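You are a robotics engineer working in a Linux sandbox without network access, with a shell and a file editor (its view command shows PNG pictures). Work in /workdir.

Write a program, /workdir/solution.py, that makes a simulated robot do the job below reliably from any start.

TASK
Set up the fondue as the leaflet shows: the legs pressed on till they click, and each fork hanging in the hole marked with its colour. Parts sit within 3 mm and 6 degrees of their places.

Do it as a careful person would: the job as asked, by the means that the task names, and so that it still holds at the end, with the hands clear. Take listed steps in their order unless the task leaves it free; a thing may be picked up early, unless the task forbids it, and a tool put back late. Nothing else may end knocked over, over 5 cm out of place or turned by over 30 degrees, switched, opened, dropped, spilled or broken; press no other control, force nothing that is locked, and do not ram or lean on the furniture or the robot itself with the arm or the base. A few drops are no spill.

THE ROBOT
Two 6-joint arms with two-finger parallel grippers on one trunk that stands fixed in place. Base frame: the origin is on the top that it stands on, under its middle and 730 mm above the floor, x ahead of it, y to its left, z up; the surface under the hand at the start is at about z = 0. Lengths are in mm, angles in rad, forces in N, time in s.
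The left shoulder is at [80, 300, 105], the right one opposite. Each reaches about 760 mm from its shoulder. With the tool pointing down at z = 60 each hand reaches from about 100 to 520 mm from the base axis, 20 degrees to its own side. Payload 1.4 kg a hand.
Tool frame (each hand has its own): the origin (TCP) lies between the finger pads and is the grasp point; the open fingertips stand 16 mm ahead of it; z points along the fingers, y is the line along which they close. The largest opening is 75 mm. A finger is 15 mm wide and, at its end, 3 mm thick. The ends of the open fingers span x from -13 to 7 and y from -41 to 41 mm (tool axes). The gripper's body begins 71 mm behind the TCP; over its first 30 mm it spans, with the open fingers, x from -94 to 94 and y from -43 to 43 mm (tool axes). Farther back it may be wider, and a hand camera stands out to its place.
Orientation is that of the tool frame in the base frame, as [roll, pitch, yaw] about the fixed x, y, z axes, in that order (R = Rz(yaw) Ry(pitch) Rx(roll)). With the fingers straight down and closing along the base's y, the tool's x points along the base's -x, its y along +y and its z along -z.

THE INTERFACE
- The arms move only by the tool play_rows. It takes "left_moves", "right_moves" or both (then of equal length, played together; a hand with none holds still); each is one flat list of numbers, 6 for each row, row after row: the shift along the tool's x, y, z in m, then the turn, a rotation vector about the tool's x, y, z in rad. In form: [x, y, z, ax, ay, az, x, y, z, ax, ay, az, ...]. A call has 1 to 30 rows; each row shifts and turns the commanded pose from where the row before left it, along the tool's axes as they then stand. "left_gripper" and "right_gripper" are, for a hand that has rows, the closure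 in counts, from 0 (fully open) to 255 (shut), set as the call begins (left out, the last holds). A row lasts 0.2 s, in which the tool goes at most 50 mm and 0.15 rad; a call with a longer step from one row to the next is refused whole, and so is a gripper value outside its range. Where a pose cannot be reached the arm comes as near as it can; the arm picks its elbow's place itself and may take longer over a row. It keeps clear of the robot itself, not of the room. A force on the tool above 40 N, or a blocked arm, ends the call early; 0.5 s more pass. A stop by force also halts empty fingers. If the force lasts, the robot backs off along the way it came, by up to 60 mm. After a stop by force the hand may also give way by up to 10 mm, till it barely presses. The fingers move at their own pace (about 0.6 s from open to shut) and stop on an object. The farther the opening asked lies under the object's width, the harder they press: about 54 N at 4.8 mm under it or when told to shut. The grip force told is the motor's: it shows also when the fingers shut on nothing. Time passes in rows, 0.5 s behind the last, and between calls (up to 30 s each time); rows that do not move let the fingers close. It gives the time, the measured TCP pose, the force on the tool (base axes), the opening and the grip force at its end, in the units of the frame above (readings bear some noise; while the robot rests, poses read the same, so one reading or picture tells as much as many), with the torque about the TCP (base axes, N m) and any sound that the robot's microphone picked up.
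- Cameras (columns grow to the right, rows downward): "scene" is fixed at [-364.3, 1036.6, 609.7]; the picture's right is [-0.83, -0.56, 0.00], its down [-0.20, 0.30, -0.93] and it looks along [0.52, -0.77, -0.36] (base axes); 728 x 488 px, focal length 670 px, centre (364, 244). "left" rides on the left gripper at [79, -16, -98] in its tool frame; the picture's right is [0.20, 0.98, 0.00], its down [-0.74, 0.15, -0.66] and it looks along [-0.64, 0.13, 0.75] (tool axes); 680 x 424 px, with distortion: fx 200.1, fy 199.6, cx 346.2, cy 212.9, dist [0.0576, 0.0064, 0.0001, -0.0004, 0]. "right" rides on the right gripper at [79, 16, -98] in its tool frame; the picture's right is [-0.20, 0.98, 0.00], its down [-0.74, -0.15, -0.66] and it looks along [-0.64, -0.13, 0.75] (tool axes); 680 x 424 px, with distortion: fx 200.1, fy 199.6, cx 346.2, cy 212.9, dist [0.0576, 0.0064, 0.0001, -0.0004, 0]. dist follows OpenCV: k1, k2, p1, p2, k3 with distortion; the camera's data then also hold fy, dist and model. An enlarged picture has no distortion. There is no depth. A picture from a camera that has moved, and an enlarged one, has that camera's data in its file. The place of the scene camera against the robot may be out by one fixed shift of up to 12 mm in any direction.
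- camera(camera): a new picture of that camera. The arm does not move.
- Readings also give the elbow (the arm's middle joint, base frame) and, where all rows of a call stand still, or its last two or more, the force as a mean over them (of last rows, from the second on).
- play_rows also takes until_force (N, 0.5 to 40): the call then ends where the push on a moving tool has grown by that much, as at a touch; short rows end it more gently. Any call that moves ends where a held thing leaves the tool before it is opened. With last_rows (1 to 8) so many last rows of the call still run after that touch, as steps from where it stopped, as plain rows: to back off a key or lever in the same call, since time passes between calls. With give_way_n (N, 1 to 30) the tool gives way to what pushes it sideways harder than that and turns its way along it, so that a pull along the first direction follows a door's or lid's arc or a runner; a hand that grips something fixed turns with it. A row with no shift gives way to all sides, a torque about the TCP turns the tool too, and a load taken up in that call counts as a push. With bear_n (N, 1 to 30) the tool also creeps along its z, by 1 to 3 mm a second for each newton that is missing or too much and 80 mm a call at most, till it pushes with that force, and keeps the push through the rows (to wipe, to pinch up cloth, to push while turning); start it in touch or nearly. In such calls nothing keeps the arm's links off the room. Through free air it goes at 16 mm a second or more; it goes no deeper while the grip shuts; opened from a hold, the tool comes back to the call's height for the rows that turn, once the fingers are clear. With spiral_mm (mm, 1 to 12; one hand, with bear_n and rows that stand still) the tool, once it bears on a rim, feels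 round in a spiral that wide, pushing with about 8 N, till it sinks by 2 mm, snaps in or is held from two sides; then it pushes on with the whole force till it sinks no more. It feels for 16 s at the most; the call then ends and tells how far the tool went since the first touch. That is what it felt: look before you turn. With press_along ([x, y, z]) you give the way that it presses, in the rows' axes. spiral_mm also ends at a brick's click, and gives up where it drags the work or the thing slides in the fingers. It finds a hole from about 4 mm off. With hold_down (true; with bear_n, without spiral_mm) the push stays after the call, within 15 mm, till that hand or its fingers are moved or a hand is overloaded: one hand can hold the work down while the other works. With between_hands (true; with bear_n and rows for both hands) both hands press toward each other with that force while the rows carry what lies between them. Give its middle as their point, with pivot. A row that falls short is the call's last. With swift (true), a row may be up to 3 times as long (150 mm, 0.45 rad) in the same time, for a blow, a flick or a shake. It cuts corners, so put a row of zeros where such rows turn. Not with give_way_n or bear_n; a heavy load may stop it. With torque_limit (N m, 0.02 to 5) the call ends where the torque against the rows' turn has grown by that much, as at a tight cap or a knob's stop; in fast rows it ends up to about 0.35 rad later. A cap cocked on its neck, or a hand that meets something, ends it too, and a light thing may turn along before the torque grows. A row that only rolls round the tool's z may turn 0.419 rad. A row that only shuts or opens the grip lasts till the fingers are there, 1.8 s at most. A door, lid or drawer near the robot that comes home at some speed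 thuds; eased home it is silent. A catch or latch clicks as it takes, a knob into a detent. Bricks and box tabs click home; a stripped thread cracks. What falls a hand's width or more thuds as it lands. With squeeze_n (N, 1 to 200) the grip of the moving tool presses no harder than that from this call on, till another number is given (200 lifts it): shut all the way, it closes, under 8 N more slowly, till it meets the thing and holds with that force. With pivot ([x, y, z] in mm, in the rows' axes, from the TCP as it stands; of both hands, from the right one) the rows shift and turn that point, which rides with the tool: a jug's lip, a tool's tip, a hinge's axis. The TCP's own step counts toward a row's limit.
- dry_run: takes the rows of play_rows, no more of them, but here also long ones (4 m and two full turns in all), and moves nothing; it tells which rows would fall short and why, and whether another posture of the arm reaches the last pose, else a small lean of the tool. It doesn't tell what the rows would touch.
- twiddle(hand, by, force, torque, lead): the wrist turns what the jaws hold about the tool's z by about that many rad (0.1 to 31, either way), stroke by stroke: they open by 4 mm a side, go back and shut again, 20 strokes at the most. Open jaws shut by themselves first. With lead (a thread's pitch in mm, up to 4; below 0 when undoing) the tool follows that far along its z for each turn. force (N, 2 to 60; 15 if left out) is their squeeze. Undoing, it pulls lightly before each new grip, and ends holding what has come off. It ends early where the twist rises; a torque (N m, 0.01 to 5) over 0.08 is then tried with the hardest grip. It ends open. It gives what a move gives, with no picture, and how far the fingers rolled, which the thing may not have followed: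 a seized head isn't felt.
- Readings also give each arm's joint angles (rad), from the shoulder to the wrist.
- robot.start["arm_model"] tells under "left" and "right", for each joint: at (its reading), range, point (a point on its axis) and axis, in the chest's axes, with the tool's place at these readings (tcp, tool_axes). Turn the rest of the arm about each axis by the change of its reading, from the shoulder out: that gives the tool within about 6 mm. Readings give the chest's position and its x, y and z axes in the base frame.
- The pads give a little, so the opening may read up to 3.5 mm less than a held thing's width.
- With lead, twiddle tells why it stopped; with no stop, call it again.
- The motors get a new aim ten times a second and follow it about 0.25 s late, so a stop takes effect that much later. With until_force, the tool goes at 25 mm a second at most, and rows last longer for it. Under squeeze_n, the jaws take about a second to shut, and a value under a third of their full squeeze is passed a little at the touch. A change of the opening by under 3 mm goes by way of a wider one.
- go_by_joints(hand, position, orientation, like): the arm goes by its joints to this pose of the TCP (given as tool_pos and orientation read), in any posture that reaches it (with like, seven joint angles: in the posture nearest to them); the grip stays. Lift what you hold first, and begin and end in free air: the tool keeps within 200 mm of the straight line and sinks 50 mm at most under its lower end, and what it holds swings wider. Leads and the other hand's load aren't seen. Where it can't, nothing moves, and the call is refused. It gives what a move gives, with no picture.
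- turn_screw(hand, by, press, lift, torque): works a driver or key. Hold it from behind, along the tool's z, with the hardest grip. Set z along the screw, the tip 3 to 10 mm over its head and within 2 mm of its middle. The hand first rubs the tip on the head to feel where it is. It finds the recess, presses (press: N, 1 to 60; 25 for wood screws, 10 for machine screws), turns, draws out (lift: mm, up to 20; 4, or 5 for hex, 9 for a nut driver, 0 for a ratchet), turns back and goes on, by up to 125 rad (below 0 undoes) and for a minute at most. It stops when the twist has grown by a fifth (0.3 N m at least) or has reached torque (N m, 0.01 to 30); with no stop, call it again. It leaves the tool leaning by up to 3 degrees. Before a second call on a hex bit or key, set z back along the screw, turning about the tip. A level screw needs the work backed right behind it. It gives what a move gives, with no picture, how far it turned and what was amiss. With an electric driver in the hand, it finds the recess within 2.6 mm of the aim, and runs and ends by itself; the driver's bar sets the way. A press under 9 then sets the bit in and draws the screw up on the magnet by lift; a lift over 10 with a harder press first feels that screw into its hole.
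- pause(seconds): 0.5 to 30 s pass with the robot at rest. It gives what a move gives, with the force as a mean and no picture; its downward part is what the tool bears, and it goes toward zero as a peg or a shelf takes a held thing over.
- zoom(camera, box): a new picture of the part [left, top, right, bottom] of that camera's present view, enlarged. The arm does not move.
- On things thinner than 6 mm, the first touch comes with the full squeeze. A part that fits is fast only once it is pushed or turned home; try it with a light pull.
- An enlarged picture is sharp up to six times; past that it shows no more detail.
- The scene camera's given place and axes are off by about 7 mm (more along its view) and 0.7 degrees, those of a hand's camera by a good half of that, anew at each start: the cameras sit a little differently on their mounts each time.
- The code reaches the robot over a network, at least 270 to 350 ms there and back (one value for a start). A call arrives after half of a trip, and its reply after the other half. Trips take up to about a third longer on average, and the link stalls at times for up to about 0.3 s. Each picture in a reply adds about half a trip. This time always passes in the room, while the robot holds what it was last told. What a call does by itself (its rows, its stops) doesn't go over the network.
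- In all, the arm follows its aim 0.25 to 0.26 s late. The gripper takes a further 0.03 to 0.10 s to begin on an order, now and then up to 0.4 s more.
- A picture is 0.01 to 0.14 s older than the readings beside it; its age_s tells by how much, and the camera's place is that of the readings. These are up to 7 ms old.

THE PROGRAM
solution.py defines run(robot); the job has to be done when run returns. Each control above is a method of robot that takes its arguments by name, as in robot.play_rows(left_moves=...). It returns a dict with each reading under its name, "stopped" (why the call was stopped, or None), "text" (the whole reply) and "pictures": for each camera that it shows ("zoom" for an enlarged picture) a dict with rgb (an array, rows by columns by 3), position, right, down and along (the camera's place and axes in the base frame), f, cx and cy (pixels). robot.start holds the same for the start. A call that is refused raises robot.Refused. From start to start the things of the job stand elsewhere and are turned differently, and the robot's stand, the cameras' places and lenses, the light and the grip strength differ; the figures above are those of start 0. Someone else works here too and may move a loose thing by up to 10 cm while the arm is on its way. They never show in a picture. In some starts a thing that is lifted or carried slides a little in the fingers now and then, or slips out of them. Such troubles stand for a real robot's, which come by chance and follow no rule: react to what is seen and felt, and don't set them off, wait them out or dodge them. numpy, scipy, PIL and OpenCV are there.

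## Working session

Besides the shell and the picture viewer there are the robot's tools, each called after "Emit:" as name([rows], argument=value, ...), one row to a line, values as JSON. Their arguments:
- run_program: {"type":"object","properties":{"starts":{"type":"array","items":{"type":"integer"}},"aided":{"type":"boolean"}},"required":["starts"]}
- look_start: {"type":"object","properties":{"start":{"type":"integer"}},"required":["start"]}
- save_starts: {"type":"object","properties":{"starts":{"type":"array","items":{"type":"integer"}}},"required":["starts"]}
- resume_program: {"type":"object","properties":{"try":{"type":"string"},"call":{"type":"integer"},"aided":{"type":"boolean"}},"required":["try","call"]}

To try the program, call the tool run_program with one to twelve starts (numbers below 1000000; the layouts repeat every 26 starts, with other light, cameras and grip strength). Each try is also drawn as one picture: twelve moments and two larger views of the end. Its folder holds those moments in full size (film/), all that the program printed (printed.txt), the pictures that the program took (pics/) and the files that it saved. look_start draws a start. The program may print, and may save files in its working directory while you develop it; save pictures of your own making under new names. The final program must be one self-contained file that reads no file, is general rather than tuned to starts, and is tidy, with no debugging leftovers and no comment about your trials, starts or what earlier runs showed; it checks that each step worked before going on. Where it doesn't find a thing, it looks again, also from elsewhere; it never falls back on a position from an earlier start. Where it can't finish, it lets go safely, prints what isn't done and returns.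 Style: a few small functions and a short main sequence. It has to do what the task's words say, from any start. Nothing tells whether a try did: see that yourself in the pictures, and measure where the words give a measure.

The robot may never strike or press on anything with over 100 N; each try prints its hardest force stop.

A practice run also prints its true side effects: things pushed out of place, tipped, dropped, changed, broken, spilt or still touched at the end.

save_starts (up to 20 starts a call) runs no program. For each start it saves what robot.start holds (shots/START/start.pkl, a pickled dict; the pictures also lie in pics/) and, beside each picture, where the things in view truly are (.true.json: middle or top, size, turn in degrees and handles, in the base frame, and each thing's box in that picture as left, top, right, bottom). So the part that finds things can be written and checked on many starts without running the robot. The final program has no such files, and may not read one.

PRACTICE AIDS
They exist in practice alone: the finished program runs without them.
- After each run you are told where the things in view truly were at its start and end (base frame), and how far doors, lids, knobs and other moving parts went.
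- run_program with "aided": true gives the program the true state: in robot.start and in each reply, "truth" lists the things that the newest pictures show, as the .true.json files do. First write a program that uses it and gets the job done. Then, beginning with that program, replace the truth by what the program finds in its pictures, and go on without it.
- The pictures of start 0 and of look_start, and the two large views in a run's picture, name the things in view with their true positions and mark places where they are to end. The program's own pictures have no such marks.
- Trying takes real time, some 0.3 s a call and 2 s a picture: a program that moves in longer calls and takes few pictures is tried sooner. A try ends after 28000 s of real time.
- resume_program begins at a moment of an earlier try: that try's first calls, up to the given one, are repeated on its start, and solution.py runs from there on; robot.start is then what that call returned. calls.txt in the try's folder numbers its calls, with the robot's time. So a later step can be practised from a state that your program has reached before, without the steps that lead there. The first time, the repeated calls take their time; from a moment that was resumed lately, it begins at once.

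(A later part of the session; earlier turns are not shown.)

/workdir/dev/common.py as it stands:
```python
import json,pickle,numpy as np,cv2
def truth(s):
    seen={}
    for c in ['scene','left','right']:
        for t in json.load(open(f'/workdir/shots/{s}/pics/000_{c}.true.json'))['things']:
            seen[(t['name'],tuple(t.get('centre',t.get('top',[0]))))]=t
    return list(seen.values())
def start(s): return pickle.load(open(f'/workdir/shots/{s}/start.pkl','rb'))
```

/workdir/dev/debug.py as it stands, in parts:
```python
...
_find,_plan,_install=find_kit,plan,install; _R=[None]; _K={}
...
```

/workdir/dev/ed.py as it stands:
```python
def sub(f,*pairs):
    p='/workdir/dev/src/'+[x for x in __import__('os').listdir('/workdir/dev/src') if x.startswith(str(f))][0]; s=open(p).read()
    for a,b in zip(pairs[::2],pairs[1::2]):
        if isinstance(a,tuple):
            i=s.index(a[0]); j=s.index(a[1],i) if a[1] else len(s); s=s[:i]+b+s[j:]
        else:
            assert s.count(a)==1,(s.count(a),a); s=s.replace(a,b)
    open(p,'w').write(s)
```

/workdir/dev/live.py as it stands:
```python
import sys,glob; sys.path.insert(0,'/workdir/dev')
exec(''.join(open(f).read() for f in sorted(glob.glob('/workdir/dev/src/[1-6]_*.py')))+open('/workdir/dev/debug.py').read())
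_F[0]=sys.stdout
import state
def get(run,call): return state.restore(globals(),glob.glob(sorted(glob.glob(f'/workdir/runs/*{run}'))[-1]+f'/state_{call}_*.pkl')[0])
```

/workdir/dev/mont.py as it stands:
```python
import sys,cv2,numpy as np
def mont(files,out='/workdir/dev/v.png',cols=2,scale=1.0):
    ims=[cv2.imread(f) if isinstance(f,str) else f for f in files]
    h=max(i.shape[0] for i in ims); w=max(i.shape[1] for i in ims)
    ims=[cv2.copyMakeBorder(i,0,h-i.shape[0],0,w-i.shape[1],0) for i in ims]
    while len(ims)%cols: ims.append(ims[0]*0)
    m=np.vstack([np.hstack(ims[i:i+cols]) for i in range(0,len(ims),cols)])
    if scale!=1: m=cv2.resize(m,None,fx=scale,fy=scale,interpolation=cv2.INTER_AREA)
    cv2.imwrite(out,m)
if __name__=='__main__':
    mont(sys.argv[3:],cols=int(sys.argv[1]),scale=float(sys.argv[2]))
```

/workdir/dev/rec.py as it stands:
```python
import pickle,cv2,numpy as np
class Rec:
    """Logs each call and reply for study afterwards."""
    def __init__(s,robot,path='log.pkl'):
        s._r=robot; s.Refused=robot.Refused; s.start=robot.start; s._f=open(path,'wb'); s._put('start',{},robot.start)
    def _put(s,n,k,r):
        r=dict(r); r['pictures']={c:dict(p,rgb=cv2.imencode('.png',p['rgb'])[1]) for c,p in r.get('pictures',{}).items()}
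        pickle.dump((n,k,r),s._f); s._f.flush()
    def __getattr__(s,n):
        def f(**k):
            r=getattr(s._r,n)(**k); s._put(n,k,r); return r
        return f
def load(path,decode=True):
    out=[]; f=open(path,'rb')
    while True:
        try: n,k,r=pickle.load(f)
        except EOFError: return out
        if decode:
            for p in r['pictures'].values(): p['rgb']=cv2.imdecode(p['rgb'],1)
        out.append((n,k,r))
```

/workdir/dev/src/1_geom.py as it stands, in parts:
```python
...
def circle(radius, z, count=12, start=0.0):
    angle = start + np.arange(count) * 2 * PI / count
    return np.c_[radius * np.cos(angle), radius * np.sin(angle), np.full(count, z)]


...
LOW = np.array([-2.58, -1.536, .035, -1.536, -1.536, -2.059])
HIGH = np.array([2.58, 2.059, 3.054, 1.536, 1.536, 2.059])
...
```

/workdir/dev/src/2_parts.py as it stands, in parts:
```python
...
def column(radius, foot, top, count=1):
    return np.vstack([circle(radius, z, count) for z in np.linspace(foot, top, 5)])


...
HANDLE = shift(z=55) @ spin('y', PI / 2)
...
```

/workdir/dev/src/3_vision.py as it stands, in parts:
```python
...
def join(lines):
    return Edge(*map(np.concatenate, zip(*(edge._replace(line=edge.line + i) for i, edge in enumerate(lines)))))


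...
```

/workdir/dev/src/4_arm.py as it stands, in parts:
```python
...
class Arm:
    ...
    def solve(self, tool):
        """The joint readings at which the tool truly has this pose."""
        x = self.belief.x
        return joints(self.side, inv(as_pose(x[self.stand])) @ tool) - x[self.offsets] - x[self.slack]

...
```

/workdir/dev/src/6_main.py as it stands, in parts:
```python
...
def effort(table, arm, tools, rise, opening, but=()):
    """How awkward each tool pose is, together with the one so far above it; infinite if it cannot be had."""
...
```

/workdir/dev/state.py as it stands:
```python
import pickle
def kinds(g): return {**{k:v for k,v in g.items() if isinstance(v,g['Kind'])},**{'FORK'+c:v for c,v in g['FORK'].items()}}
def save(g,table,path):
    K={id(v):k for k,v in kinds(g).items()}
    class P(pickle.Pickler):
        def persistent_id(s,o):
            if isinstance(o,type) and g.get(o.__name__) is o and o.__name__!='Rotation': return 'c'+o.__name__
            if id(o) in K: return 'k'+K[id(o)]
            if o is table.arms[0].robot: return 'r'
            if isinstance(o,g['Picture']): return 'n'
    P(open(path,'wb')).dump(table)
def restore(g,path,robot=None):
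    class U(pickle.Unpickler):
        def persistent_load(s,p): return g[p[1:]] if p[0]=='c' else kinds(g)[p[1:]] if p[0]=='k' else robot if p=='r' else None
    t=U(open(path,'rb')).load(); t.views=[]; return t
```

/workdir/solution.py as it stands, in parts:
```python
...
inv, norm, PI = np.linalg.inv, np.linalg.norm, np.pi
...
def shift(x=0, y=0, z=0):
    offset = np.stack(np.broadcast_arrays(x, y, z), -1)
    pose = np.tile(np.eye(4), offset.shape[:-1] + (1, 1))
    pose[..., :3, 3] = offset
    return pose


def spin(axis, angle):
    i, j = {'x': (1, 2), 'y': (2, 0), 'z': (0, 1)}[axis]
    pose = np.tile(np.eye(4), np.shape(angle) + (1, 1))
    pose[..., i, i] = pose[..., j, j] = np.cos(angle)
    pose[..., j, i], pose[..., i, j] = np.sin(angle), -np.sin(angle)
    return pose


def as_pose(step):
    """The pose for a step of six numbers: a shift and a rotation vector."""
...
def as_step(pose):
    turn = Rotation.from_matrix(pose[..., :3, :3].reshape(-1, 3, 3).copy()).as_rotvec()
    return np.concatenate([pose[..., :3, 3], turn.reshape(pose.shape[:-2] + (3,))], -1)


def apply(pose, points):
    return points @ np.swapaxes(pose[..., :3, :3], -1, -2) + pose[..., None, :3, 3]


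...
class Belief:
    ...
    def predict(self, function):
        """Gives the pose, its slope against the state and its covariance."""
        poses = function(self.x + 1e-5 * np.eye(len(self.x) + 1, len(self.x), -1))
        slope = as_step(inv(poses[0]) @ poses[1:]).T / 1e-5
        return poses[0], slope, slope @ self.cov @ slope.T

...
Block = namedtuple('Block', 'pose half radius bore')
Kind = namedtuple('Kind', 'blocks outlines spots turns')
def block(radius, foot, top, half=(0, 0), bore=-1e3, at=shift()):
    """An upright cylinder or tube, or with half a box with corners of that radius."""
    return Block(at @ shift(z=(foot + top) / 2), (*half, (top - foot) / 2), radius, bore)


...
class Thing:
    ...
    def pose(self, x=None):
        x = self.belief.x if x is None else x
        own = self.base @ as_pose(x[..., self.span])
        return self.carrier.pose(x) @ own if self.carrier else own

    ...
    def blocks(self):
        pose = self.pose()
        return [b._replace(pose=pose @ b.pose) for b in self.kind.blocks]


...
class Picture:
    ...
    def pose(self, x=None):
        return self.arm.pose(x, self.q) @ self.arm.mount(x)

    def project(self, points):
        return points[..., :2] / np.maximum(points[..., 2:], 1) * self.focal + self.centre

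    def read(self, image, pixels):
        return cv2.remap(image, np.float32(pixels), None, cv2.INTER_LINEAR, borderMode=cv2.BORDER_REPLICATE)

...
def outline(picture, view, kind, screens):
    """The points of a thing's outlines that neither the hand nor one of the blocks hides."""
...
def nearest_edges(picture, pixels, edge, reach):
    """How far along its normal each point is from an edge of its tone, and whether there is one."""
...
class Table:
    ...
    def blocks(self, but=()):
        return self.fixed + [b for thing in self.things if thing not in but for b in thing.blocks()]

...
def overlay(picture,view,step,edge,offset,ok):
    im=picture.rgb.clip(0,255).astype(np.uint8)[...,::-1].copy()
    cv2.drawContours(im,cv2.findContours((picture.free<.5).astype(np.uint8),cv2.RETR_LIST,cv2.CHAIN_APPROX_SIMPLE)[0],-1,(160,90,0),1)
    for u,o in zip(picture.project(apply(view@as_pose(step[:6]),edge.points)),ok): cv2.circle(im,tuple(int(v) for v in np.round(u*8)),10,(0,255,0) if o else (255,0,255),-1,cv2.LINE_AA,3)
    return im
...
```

```bash
cd /workdir/runs; grep -n -B3 -A1 '!! .*out of reach' 018_start27/debug.txt | cut -c1-230 | head -40; echo; grep -h 'fit.* pot ' 018_start{4,26,28,29}/debug.txt | cut -c1-110; grep -c 'grip' 018_start31/debug.txt; grep BAD 018_*/debug.txt | grep -v pot | cut -c1-130
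```

```text
44- grip left (3, 10) cost 4.91
45- grip right (3, 0) cost 4.93
46-  route 4 ends [47.8 20.5] lack 5.7
47:   !! c53 right hand out of reach, approached as far as the arm can row 7 (row 7: joint 4 at its end (1 is at the shoulder); short by 9.0 mm and 0.052 rad)
48-TROUBLE the arm cannot get there
--
98- opening 36.0
99-   fit 16 c111 tea light OK n55 s0.96 u4 [-0.  -0.5  0.5  0.1 -0.   0.  -0.2] 7.9px/mm
100-  route 1 ends [ 44.9 -50. ] lack 0.0
101:   !! c114 right hand out of reach, approached as far as the arm can row 1 (row 1: joint 4, 6 at its end (1 is at the shoulder); short by 2.0 mm and 0.105 rad)
102-TROUBLE the arm cannot get there
103-== tea light
104-   fit 17 c117 tea light OK n55 s0.98 u0 [-0.  -0.   0.   0.1  0.1  0.  -0.1] 8.0px/mm
105-  route 1 ends [ 16.3 -50. ] lack 0.0
106:   !! c120 right hand out of reach, approached as far as the arm can row 1 (row 1: joint 4, 6 at its end (1 is at the shoulder); short by 2.0 mm and 0.122 rad)
107-TROUBLE the arm cannot get there
108-== tea light
109-   fit 18 c123 tea light OK n55 s0.98 u0 [-0.1 -0.   0.   0.1  0.1 -0.   0. ] 8.0px/mm
110-  route 1 ends [ 17.9 -50. ] lack 0.0
111:   !! c126 right hand out of reach, approached as far as the arm can row 1 (row 1: joint 4, 6 at its end (1 is at the shoulder); short by 3.0 mm and 0.105 rad)
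112-TROUBLE the arm cannot get there
113:   !! c128 right hand out of reach, approached as far as the arm can row 3 (row 3: joint 4, 6 at its end (1 is at the shoulder); short by 5.0 mm and 0.0 rad)
114-Traceback (most recent call last):

   fit 100 c309 pot OK n197 s0.71 u6 [-1.  -0.6  2.5 -0.3  0.2 -0.1  0.3] 2.1px/mm
   fit 101 c312 pot OK n207 s0.69 u1 [-0.7 -0.3  0.4 -0.   0.1 -0.   0. ] 2.8px/mm
   fit 102 c315 pot OK n213 s0.70 u2 [ 0.1 -0.1  0.6 -0.   0.1  0.   0.3] 2.5px/mm
   fit 103 c318 pot OK n204 s0.55 u8 [ 0.8 -1.5 -1.  -1.3 -0.9  0.1 -0.3] 2.5px/mm
   fit 106 c326 pot OK n203 s0.55 u3 [-0.2 -0.3 -0.3 -0.2 -0.1  0.2 -0.4] 2.6px/mm
   fit 109 c330 pot OK n204 s0.62 u2 [-0.2 -0.2 -0.3 -0.2 -0.   0.  -0.3] 2.7px/mm
   fit 112 c333 pot OK n204 s0.61 u2 [-0.2 -0.2 -0.2 -0.3 -0.   0.1 -0.2] 2.7px/mm
   fit 115 c338 pot OK n205 s0.59 u1 [-0.1 -0.2 -0.1 -0.2  0.   0.1 -0.2] 2.7px/mm
   fit 118 c341 pot OK n203 s0.55 u0 [-0.  -0.1 -0.1 -0.1 -0.   0.2 -0.1] 2.7px/mm
   fit 121 c348 pot OK n195 s0.64 u3 [-1.   0.2 -2.8 -0.1 -0.6  0.  -0.2] 2.6px/mm
   fit 122 c355 pot BAD n256 s0.43 u5 [ 2.5  1.   1.6  0.7 -0.  -0.1  0.2] 2.4px/mm
   fit 123 c453 pot BAD n211 s0.02 u0 [0. 0. 0. 0. 0. 0. 0.] 2.5px/mm
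   fit 124 c551 pot BAD n109 s0.04 u0 [0. 0. 0. 0. 0. 0. 0.] 2.5px/mm
   fit 101 c284 pot OK n263 s0.54 u2 [-0.5  0.8 -1.1 -0.1  0.1  0.  -0.2] 2.5px/mm
   fit 102 c287 pot OK n257 s0.53 u2 [ 0.4 -0.6 -0.6 -0.   0.1 -0.  -0.1] 2.8px/mm
   fit 103 c290 pot OK n235 s0.58 u1 [-0.4 -0.3 -0.3  0.   0.1  0.   0.1] 3.0px/mm
   fit 104 c293 pot OK n234 s0.53 u11 [-1.4  0.1 -1.2 -0.3  2.3 -0.4 -0.3] 3.0px/mm
   fit 107 c301 pot OK n233 s0.51 u2 [ 0.   0.2 -0.2 -0.2  0.1  0.  -0.4] 3.0px/mm
   fit 110 c307 pot OK n234 s0.50 u1 [-0.   0.2 -0.1 -0.2 -0.  -0.1 -0.3] 3.0px/mm
   fit 113 c310 pot BAD n234 s0.47 u0 [ 0.   0.  -0.1 -0.  -0.1 -0.  -0.1] 3.0px/mm
   fit 115 c311 pot BAD n236 s0.49 u0 [ 0.2  0.3 -0.4  0.  -0.4 -0.1 -0.1] 2.9px/mm
   fit 117 c312 pot BAD n243 s0.39 u0 [-0.6  1.5 -0.2  1.7  0.6  2.5 -0.1] 2.1px/mm
   fit 118 c315 pot OK n238 s0.50 u0 [ 0.2  0.1 -0.1  0.2  0.2  1.6 -0.1] 2.1px/mm
   fit 121 c320 pot OK n244 s0.53 u0 [-0.1 -0.  -0.1 -0.   0.   0.6 -0.1] 2.9px/mm
   fit 124 c323 pot OK n244 s0.52 u0 [-0.1  0.  -0.  -0.  -0.1  0.  -0. ] 2.9px/mm
   fit 127 c330 pot BAD n215 s0.41 u3 [-0.6 -1.4 -2.6  0.6  0.5  0.  -0.1] 2.6px/mm
   fit 93 c285 pot OK n214 s0.65 u1 [ 0.7 -0.5  0.5 -0.1  0.2 -0.  -0. ] 2.7px/mm
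   fit 94 c288 pot OK n200 s0.69 u2 [-0.8  0.6  0.4  0.   0.2 -0.  -0. ] 3.0px/mm
   fit 95 c291 pot OK n184 s0.71 u1 [-0.6  0.3  0.   0.1  0.1 -0.   0. ] 2.9px/mm
   fit 96 c294 pot OK n175 s0.70 u11 [-1.7 -0.3 -1.4 -0.6  0.7  0.2 -0.5] 2.9px/mm
   fit 99 c302 pot OK n177 s0.65 u5 [-0.3  0.1 -0.5 -0.3  0.   0.1 -0.5] 2.9px/mm
   fit 102 c306 pot OK n179 s0.67 u2 [-0.1 -0.  -0.3 -0.2  0.1  0.1 -0.4] 2.9px/mm
   fit 105 c313 pot BAD n163 s0.46 u4 [-1.1 -0.3 -3.6  0.4 -0.2 -0.1 -0.2] 2.9px/mm
   fit 94 c298 pot BAD n210 s0.48 u7 [ 0.4  0.3  2.2  0.2 -0.3 -0.   0.2] 2.2px/mm
   fit 95 c315 pot BAD n168 s0.43 u17 [ 1.3  0.4  6.3 -0.8 -0.3  0.1  0.2] 2.4px/mm
   fit 96 c330 pot OK n163 s0.53 u6 [ 3.6 -0.2  2.9 -0.2 -0.4  0.1  0.1] 2.5px/mm
   fit 97 c333 pot OK n149 s0.68 u2 [-0.1 -0.5  1.  -0.  -0.2 -0.   0.1] 2.9px/mm
   fit 98 c336 pot OK n161 s0.89 u3 [ 0.3 -0.2  1.5 -0.2  0.  -0.   0. ] 3.4px/mm
   fit 99 c339 pot OK n181 s0.72 u6 [-0.3  0.7 -1.   1.3 -0.4  0.5 -0.3] 3.1px/mm
   fit 102 c348 pot OK n182 s0.62 u6 [ 0.   0.  -0.5  0.3 -0.1  0.1 -0.4] 3.1px/mm
   fit 105 c351 pot OK n182 s0.66 u1 [ 0.1  0.1 -0.2  0.1 -0.   0.1 -0.3] 3.1px/mm
   fit 108 c358 pot OK n154 s0.63 u3 [-0.9  1.2 -2.2  0.5 -0.9  0.  -0. ] 2.7px/mm
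95
018_start26/debug.txt:   fit 6 c62 board BAD n56 s0.46 u11 [ 0.  -0.3  0.1  0.  -0.1 -0.6 -1. ] 5.4px/mm
018_start26/debug.txt:   fit 9 c66 board BAD n26 s0.23 u0 [0. 0. 0. 0. 0. 0. 0.] 5.7px/mm
018_start26/debug.txt:   fit 35 c129 board BAD n98 s0.47 u2 [-0.1 -0.2 -0.1 -0.1 -0.   0.1 -0.2] 3.7px/mm
018_start26/debug.txt:   fit 41 c136 board BAD n101 s0.48 u1 [ 0.1 -0.   0.2 -0.  -0.   0.   0.3] 3.9px/mm
018_start26/debug.txt:   fit 173 c473 ring BAD n13 s0.15 u0 [0. 0. 0. 0. 0. 0. 0.] 2.6px/mm
018_start26/debug.txt:   fit 176 c476 ring BAD n14 s0.43 u1 [-0.1  0.1 -0.1 -0.   0.1  0.  -0.2] 2.7px/mm
018_start27/debug.txt:   fit 6 c82 board BAD n24 s0.08 u0 [-0. -0.  0. -0.  0.  0.  0.] 4.9px/mm
018_start28/debug.txt:   fit 13 c79 board BAD n20 s0.30 u0 [0. 0. 0. 0. 0. 0. 0.] 5.3px/mm
018_start28/debug.txt:   fit 148 c465 ring BAD n13 s0.23 u0 [0. 0. 0. 0. 0. 0. 0.] 2.7px/mm
018_start28/debug.txt:   fit 151 c468 ring BAD n12 s0.25 u0 [0. 0. 0. 0. 0. 0. 0.] 2.8px/mm
018_start29/debug.txt:   fit 6 c69 board BAD n20 s0.15 u0 [-0. -0.  0. -0. -0.  0.  0.] 4.8px/mm
018_start29/debug.txt:   fit 11 c81 board BAD n22 s0.23 u0 [0. 0. 0. 0. 0. 0. 0.] 5.3px/mm
018_start4/debug.txt:   fit 12 c78 board BAD n20 s0.45 u0 [ 0.   0.  -0.1 -0.  -0.   0.   0.1] 5.3px/mm
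018_start4/debug.txt:   fit 15 c87 tea light BAD n78 s0.00 u0 [0. 0. 0. 0. 0. 0. 0.] 7.1px/mm
018_start4/debug.txt:   fit 53 c190 board BAD n133 s0.47 u3 [-0.  -0.1  0.1 -0.2 -0.   0.1 -0.1] 3.2px/mm
018_start4/debug.txt:   fit 56 c194 board BAD n120 s0.45 u3 [-0.1 -0.   0.1 -0.2  0.  -0.   0.4] 3.4px/mm
```

```bash
cd /workdir/dev; python3 -c "
from mont import mont
mont(['../runs/018_start%d/fits/%d.jpg'%x for x in [(4,106),(4,122),(26,101),(26,113),(29,94),(28,105)]],cols=2,scale=1)"
```

```text
(no output)
```

View /workdir/dev/v.png

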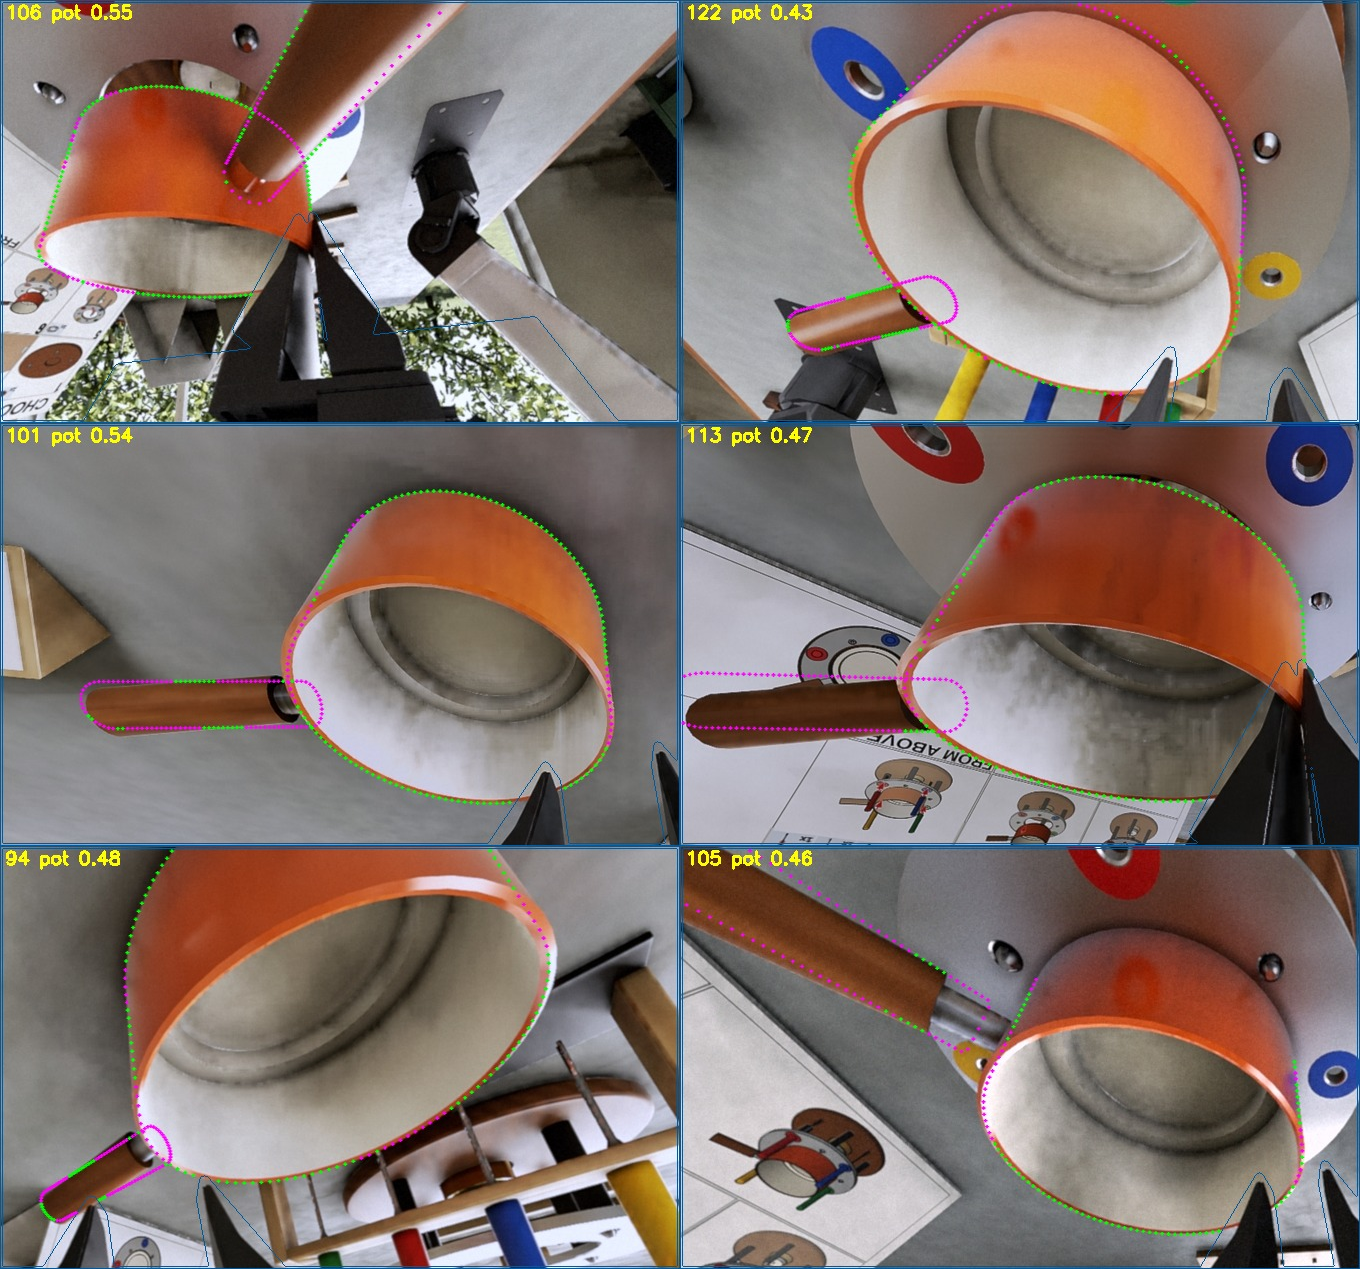

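```bash
cd /workdir/dev; cat > harvest.py <<'E'
"""harvest RUN...: replays tries and stores every close fit (picture, predicted view, covariance, result, screens)."""
import sys,os,glob,tempfile,pickle,cv2,numpy as np; sys.path.insert(0,'/workdir/dev')
from rec import load
for run in sys.argv[1:]:
    r=sorted(glob.glob('/workdir/runs/*'+run))[-1]; L=load(r+'/log.pkl'); it=iter(L[1:]); out=[]
    class Fake:
        start=L[0][2]; Refused=KeyError
        def __getattr__(s,n):
            def f(**k):
                m,_,rep=next(it); assert m==n,(m,n); return rep
            return f
    g={'__name__':'x'}; os.chdir(tempfile.mkdtemp()); exec(open(r+'/solution.py').read(),g); old=g['Table'].observe
    def observe(t,p,thing,*a,**k):
        f=lambda x: np.linalg.inv(p.pose(x))@thing.pose(x); v0,_,cov=t.belief.predict(f); ok=old(t,p,thing,*a,**k)
        if p not in t.views and ok is not None:
            out.append(dict(n=g['_N'][0],name=thing.name,png=cv2.imencode('.png',p.rgb.clip(0,255).round().astype(np.uint8))[1],free=np.packbits(p.free>0),focal=p.focal,centre=p.centre,before=v0,cov=cov,view=f(t.belief.x),camera=p.pose(),ok=ok,held=p.arm.held is thing,screens=[tuple(b) for b in t.blocks([thing])]))
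        return ok
    g['Table'].observe=observe; g['run'](Fake()); pickle.dump(out,open(r+'/fits.pkl','wb')); os.chdir('/workdir/dev'); print(run,len(out))
E
export OMP_NUM_THREADS=; (python3 harvest.py 018_start4 018_start26 & python3 harvest.py 018_start28 018_start29; wait) 2>&1 | grep -v pot:
cat >> live.py <<'E'
import pickle
def samples(runs,name):
    for run in runs:
        for d in pickle.load(open(sorted(glob.glob(f'/workdir/runs/*{run}'))[-1]+'/fits.pkl','rb')):
            if name in d['name']:
                p=object.__new__(Picture); p.rgb=cv2.imdecode(d['png'],1).astype(np.float32); p.focal,p.centre,p.name,p.maps=d['focal'],d['centre'],d['name'],{}
                p.free=np.unpackbits(d['free'])[:p.rgb[...,0].size].reshape(p.rgb.shape[:2]).astype(np.float32); p.pose=lambda x=None,c=d['camera']:c
                d['screens']=[Block(*b) for b in d['screens']]; d['run']=run; yield p,d
def sheet(ims,cols=2,scale=1):
    ims=[cv2.resize(i,(int(680*scale),int(423*scale)),interpolation=cv2.INTER_AREA) for i in ims]; ims+=[ims[0]*0]*(-len(ims)%cols)
    cv2.imwrite('/workdir/dev/v.png',np.vstack([np.hstack(ims[i:i+cols]) for i in range(0,len(ims),cols)]))
E
cat > e.py <<'E'
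from ed import sub
sub(5,"screens = self.blocks([thing])","screens = self.blocks([thing]) + [core(b) for b in thing.blocks()]")
sub(2,"def lathe(",'''def core(b):
    """The block made solid and a little smaller."""
    return Block(b.pose, np.maximum(np.array(b.half) - 2, 0), b.radius - 2.5, -1e3)


def lathe(''')
E
python3 e.py
cat > t9.py <<'E'
from live import *
S=list(samples(['018_start%d'%i for i in (4,26,28,29)],'pot')); S=[s for s in S if s[1]['n'] not in(123,124,117) or s[1]['ok']]
def kind(v):
    H=shift(76,0,v[4])@spin('y',PI/2-v[5]/57.3)
    return Kind([block(58.5,12,70),block(9,-16,62,at=H)],[('warm',lathe((v[0],v[1]),(58.5,v[8]),(58.5,v[2]))),('cool',lathe((v[3],70))),('warm',lathe((v[6],v[9]),(v[10],v[7]),(v[11],v[7]+3),at=H))],[],[])
v=np.array([58.,14,69,55.5,56,5,9,61,66,0,9,7]); V=[d['view'].copy() for p,d in S]
from scipy.optimize import least_squares
for it,reach in enumerate((8,6,4,3,3,3)):
    A=[];B=[];ims=[];sup=[]
    for i,(p,d) in enumerate(S):
        K=kind(v); scr=d['screens']+[core(b._replace(pose=p.pose()@V[i]@b.pose)) for b in K.blocks]
        e=outline(p,V[i],K,scr); px=p.project(apply(V[i]@as_pose(1e-5*np.eye(7,6,-1)),e.points)); off,found=nearest_edges(p,px[0],e,reach)
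        J=np.zeros((len(off),len(v)+6*len(S))); J[:,len(v)+6*i:][:,:6]=((px[1:]-px[0])*e.normals).sum(-1).T/1e-5
        def supp(K): 
            P=[p.project(apply(V[i],pts)) for _,pts in K.outlines]; return np.array([(P[l]@n).max() for l,n in zip(e.line,e.normals)])
        s0=supp(K)
        for k in range(len(v)): J[:,k]=(supp(kind(v+.01*np.eye(len(v))[k]))-s0)/.01
        w=found/(1+(2*off/reach)**2)/2; A.append(J*w[:,None]);B.append(off*w)
        P=np.zeros((6,J.shape[1])); W=1/np.array([2,2,2,.02,.02,.03]); P[:,len(v)+6*i:][:,:6]=np.diag(W); A.append(P); B.append(as_step(inv(V[i])@d['view'])*W)
        ok=found&(abs(off)<1.5); sup.append(ok.mean()); ims.append(overlay(p,V[i],np.zeros(6),e,off,ok))
    A.append(np.eye(len(v),J.shape[1])*1);B.append(np.zeros(len(v)))
    x=np.linalg.lstsq(np.vstack(A),np.concatenate(B),rcond=None)[0]; v=v+x[:len(v)]; V=[a@as_pose(b) for a,b in zip(V,x[len(v):].reshape(-1,6))]
    print(v,np.mean(sup),np.min(sup))
sheet([ims[i] for i in np.argsort(sup)[[0,1,4,10]]])
E
python3 t9.py
```

```text
real 61s cpu 63s
018_start28 155
real 60s cpu 125s
018_start29 161
tea light: it was not where it had been
real 94s cpu 99s
018_start4 124
real 46s cpu 157s
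018_start26 180
[57.7 15.1 70.7 56.2 56.6  5.   9.  58.1 66.  -0.5  8.9  6.7] 0.260545893441863 0.08741258741258741
[57.6 15.7 70.9 56.4 56.1  5.2  8.9 58.3 66.  -0.9  9.   6.7] 0.582451969824769 0.1632047477744807
[57.6 15.9 71.  56.6 55.4  5.5  8.8 59.  66.  -1.1  9.1  6.8] 0.7409708581943694 0.2905405405405405
[57.7 16.  71.  56.7 55.   5.7  8.6 59.2 65.9 -1.4  9.2  6.9] 0.8019004953392008 0.6190476190476191
[57.8 16.1 71.1 56.8 54.9  5.9  8.6 59.2 65.9 -1.5  9.3  7. ] 0.8190157133281347 0.6379821958456974
[57.9 16.1 71.1 56.9 54.9  6.1  8.6 59.2 65.9 -1.4  9.3  7. ] 0.8246903028877338 0.7052023121387283
```

View /workdir/dev/v.png

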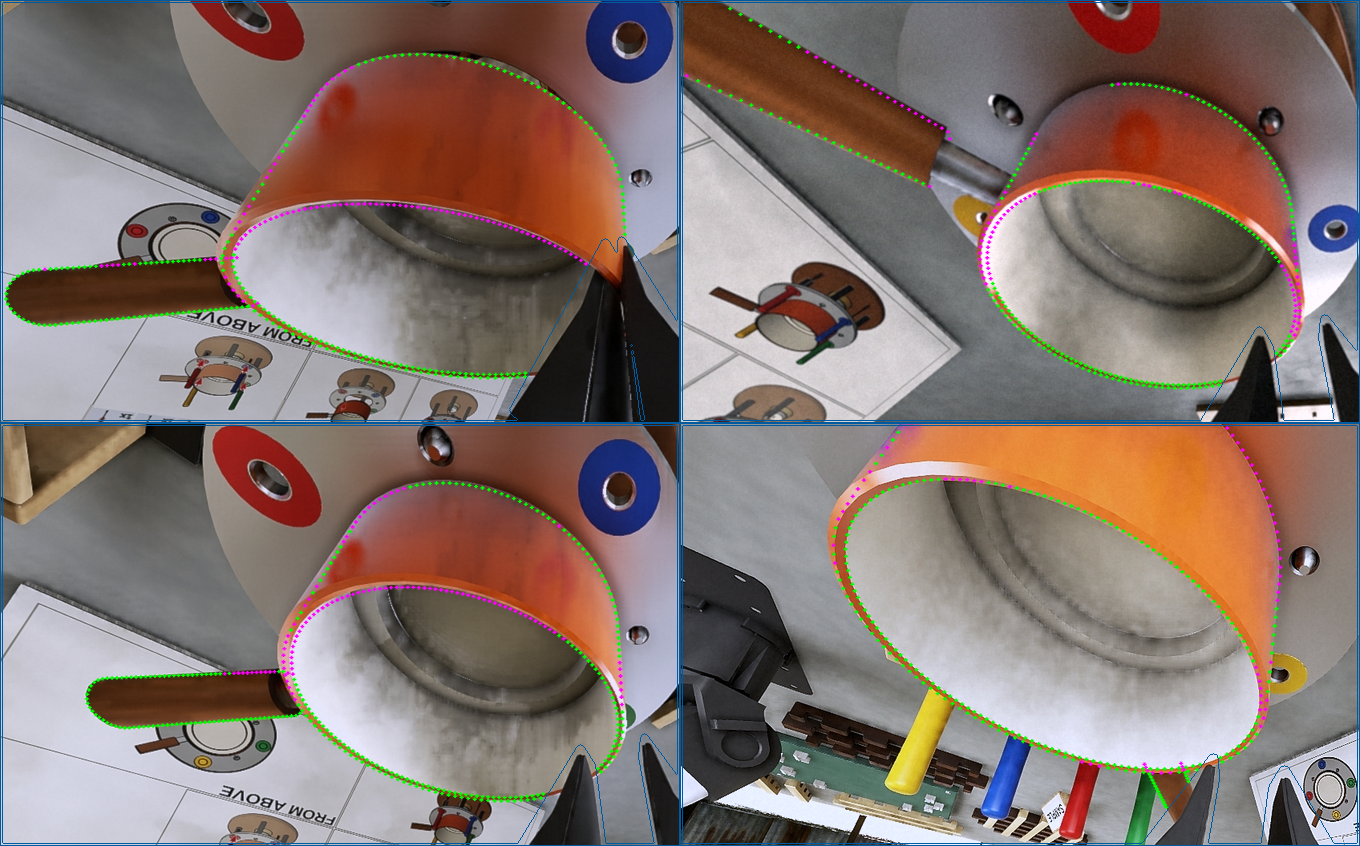

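```bash
cd /workdir/dev; sed -i "s/lathe((v\[0\],v\[1\]),(58.5,v\[8\]),(58.5,v\[2\]))/lathe((v[0],v[1]),(v[8],v[2]),(v[12],70))/; s/v=np.array(\[58.,14,69,55.5,56,5,9,61,66,0,9,7\])/v=np.array([58.,15,68.5,55.5,55,6,8.6,59.2,59.5,-1.4,9.3,7,58])/; s/(8,6,4,3,3,3)/(8,8,6,4,4,3,3,3)/" t9.py; python3 t9.py; python3 -c "
from common import *
print([t for t in truth(1) if 'pot' in str(t)])" | cut -c1-600; grep -h -A12 'fondue pot' ../shots/1/pics/*scene*.true.json | tr -d ' \n' | cut -c1-300
```

```text
[57.5 14.5 68.8 56.1 56.1  5.5  8.9 57.6 59.7 -1.1  9.2  6.7 59.4] 0.29221873676109983 0.08010335917312661
[57.4 15.2 68.9 56.5 55.6  5.6  8.8 58.  59.6 -1.3  9.3  7.  59.6] 0.5817858172773733 0.13872832369942195
[57.4 15.5 68.8 56.6 55.2  5.9  8.6 58.4 59.5 -1.8  9.4  7.1 59.6] 0.7736397265484438 0.36363636363636365
[57.3 15.6 68.8 56.5 55.   6.1  8.5 58.  59.5 -2.1  9.4  7.3 59.6] 0.8380011775203766 0.520618556701031
[57.3 15.7 68.8 56.5 55.   6.3  8.4 57.6 59.5 -2.2  9.4  7.4 59.5] 0.8274617173633075 0.6520618556701031
[57.5 15.6 68.8 56.8 54.9  6.4  8.4 57.8 58.8 -2.   9.4  7.5 59.8] 0.8402336600517267 0.6597938144329897
[57.5 15.7 68.8 56.7 55.   6.5  8.4 57.4 58.8 -2.1  9.4  7.5 59.8] 0.8369725805745466 0.6649484536082474
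[57.4 15.7 68.8 56.7 55.   6.5  8.4 57.2 58.8 -2.2  9.4  7.6 59.7] 0.835510560750728 0.7106109324758842
[{'name': 'pot ring', 'centre': [348.0, 336.0, 18.0], 'size': [192.0, 192.0, 7.0], 'yaw': -95.0, 'tilt': 0, 'foot_top_z': [14.0, 21.0]}, {'name': 'fondue pot', 'centre': [509.0, -251.0, 35.0], 'size': [199.0, 117.0, 70.0], 'yaw': -40.0, 'tilt': 0, 'foot_top_z': [0.0, 70.0], 'box': [350, 153, 487, 290]}]
{"time_s":0.0,"things":[{"name":"fondueboard","centre":[295.0,105.0,14.0],"size":[200.0,200.0,28.0],"yaw":-91.0,"tilt":0,"foot_top_z":[0.0,28.0],"box":[354,235,425,277]},{"name":"burnercup","centre":[26.0,-124.0,10.0],"size":[48.0,48.0,19.0],"yaw":-97.0,"tilt":0,"foot_top_z":[0.0,19.0],"box":[382,32
```

View /workdir/dev/v.png

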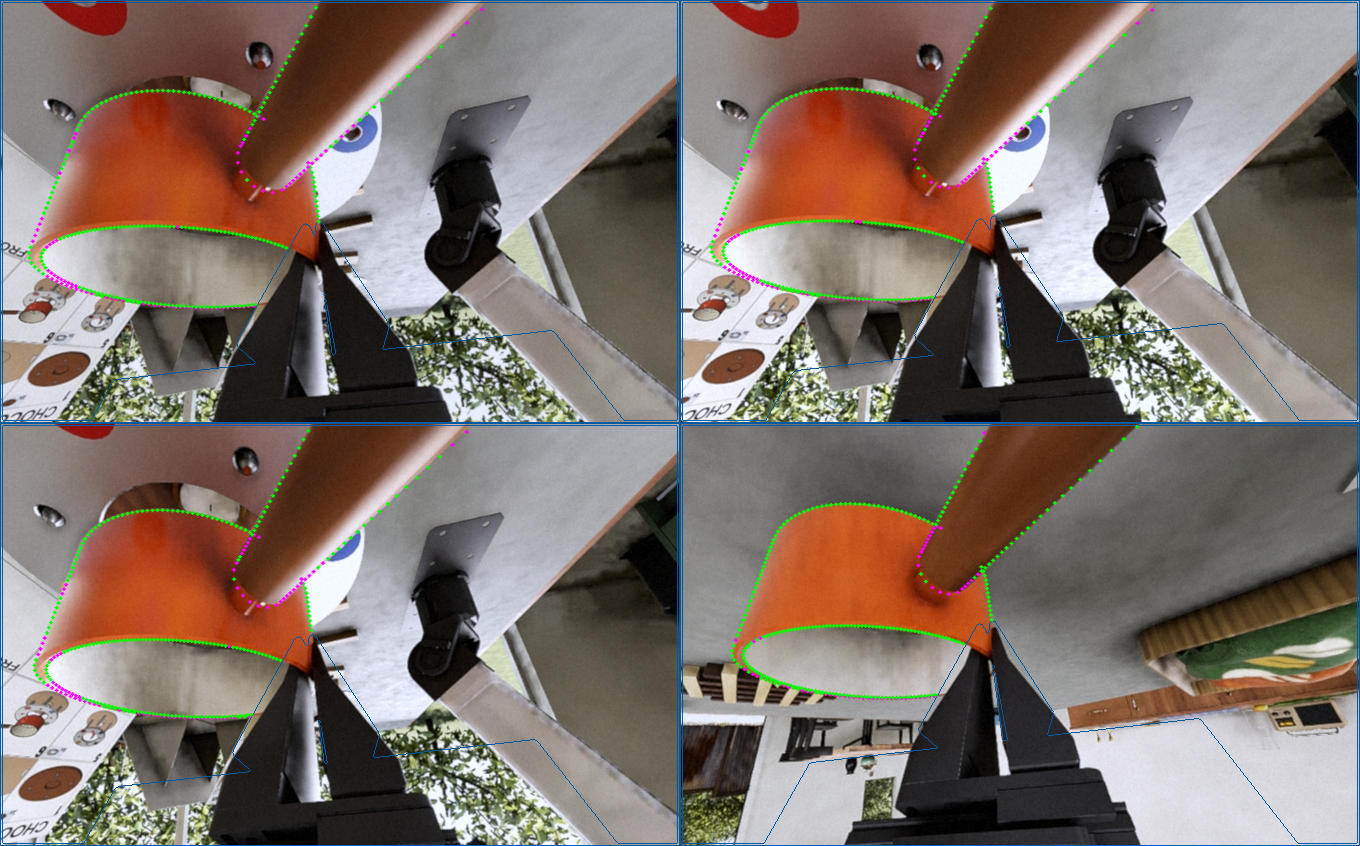

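```bash
cd /workdir/dev; cat > e.py <<'E'
from ed import sub
sub(2,"HANDLE = shift(z=55) @ spin('y', PI / 2)","HANDLE = shift(74.5, 0, 55.3) @ spin('y', 1.46)",
("POT = Kind(","FORK = "),'''POT = Kind([block(57, 14, 70, bore=54), block(47.3, 0, 14), block(9, -16, 65, at=HANDLE)],
           [('warm', lathe((56.3, 16.5), (58.2, 68.8), (58.4, 70))), ('cool', lathe((55.5, 70))),
            ('warm', lathe((8.3, -2), (9.2, 56), (7.6, 60), (4.6, 63), at=HANDLE))],
           [('brown', .8, circle(56, 45)), ('brown', -.4, circle(30, 70, 6)), ('brown', -.6, circle(95, 45)[1:]),
            ('brown', .6, apply(HANDLE, column(0, 5, 57))),
            ('brown', -.6, apply(HANDLE @ spin('z', PI / 2), column(22, 25, 57, 2)))],
           np.radians(np.arange(-180, 180, 5)))
''')
sub(1,"LOW = np.array([-2.58, -1.536, .035,","LOW = np.array([-2.58, -1.536, .42,","abs(cosine) < .985","abs(cosine) < 1")
sub(4,"np.clip(trials, LOW + .002, HIGH - .002)])","trials])",
"""        ways = np.concatenate([ways, trials])""","""        vias[:] = np.clip(vias, LOW + .1, HIGH - .1)
        ways = np.concatenate([ways, trials])""")
sub(6,"spare > .05","spare > .02",".1 / spare.clip(.01, .4)",".004 / spare.clip(.01, .4) ** 2",
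"for way in (-57, 57)]","for way in (-55.5, 55.5)]","shift(z=-5) @ spin('z', -PI / 4), 12,","shift(z=-7) @ spin('z', -PI / 4), 14,")
E
python3 e.py; grep -A30 '== pot' ../runs/018_start28/debug.txt | cut -c1-150 | grep -v fit; grep -m26 -e grip -e '####' ../runs/018_start31/debug.txt | tr '\n' ';'; grep -m12 -e grip -e '####' ../runs/018_start28/debug.txt | tr '\n' ';'; ls ../runs/018_start31/*.pkl
cat > t7.py <<'E'
from live import *
t=get(sys.argv[1],int(sys.argv[2])); job=_plan(*t.kit)[t.done]
for arm in t.arms:
  for grip in job.grips:
    take = effort(t, arm, job.thing.pose() @ grip.holds, job.lift, grip.opening)
    put = effort(t, arm, job.carrier.pose() @ job.seat @ grip.holds, job.sink + 15, grip.width + 14,[job.thing])
    q=arm.solve(job.thing.pose() @ grip.holds); ok=((q>LOW)&(q<HIGH)).all(-1)
    for a,b,c in zip(take,put,ok): print(''.join(('x' if o else '.') if np.isinf(v) else str(min(9,int(v))) for v,o in zip(a,c)),''.join('.' if np.isinf(v) else str(min(9,int(v))) for v in b))
    print()
E
python3 t7.py 018_start31 $(ls ../runs/018_start31/ | grep state_ | sort -t_ -k2 -n | tail -1 | cut -d_ -f2)
```

```text
== pot
 grip right (5, 10) cost 2.77
  route 0 ends [30.3 49.1] lack 0.0
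  route 0 ends [48.9 29.2] lack 0.0
  settle [-0.2 -0.2 -1.5  0.2  0.  -0.1] bias [ 0.  -2.5 -0.7  0.9  0.3 -0.1] F [-0.8  0.8 -1. ]
  settle [ 0.3 -0.4 -0.5  0.   0.  -0.1] bias [ 0.4 -3.3 -0.2  0.9  0.5  1. ] F [-0.1  0.2 -0.6]
 at grasp [-0.   0.2  0.4  0.   0.1 -0.1]
 opening 4.7
  route 1 ends [37. 15.] lack 0.0
  settle [-4.  -4.1 -9.6 -2.1  1.4  1.1] bias [  1.  -10.6  -8.3  -7.2  10.3  -3. ] F [ 0.2  1.4 -2.6]
  settle [-2.1 -2.9 -5.  -1.2  0.9  0.5] bias [  1.4 -13.2 -10.  -14.6  12.8  -3.6] F [-1.  -2.1 -3.9]
  settle [-1.3 -0.9 -3.8 -0.7  0.5  0.3] bias [  1.3 -15.1 -11.7 -15.4  13.8  -4.7] F [ 2.9  6.7 -0.5]
 hover [-1.2 -0.4 19.7 -1.1 -1.   0.2]
  settle [-1.4 -2.2 -3.5 -0.7  0.7  0.3] bias [  1.3 -16.2 -13.9 -17.   14.4  -5.4] F [-0.3 -0.7 -3.9]
  settle [-0.6  0.1 -0.7 -0.2  0.2 -0. ] bias [  0.8 -17.2 -13.3 -17.9  14.4  -5.6] F [-0.6 -1.3 -5.3]
 hover [-0.1 -0.4 15.1 -0.4 -0.   0. ]
 down to 7 [ 0.4  0.6  3.6  0.1  0.1 -0. ] F [-1.2 -1.9 -5.9]
 down to 0 [-0.2  0.3 -0.4  0.2  0.1 -0. ] F [1.7 3.8 0.1]
#### job 0 call 43 t 84.7; grip left (3, 22) cost 4.48; grip right (2, 23) cost 4.94; grip right (2, 15) cost 5.11;#### job 1 call 79 t 155.2; grip left (6, 18) cost 6.19; grip left (6, 20) cost 6.40; grip left (6, 16) cost 6.55; grip left (5, 21) cost 7.14; grip left (6, 17) cost 7.44; grip left (6, 15) cost 7.62; grip left (6, 19) cost 7.73; grip left (7, 21) cost 8.28; grip left (7, 18) cost 8.83; grip left (7, 16) cost 9.21; grip left (7, 20) cost 9.35; grip left (6, 21) cost 9.87; grip left (7, 17) cost 10.12; grip left (7, 19) cost 10.28; grip left (5, 16) cost 10.75; grip right (0, 7) cost 14.21; grip left (8, 21) cost 14.52; grip left (8, 18) cost 14.64; grip left (8, 19) cost 15.34; grip left (8, 17) cost 15.48; grip left (8, 20) cost 16.07;#### job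 0 call 43 t 85.3; grip left (3, 5) cost 4.65;#### job 1 call 80 t 153.2; grip left (7, 17) cost 7.11; grip left (7, 16) cost 7.93; grip right (0, 1) cost 11.43;#### job 2 call 115 t 217.3; grip left (4, 0) cost 2.13;#### job 3 call 149 t 279.1; grip left (4, 0) cost 1.93;#### job 4 call 180 t 333.8; grip left (4, 0) cost 1.87;../runs/018_start31/log.pkl
../runs/018_start31/state_43_85.pkl
../runs/018_start31/state_79_155.pklTraceback (most recent call last):
  File "/workdir/dev/t7.py", line 2, in <module>
    t=get(sys.argv[1],int(sys.argv[2])); job=_plan(*t.kit)[t.done]
                                             ^^^^^
NameError: name '_plan' is not defined. Did you mean: 'plan'?
```

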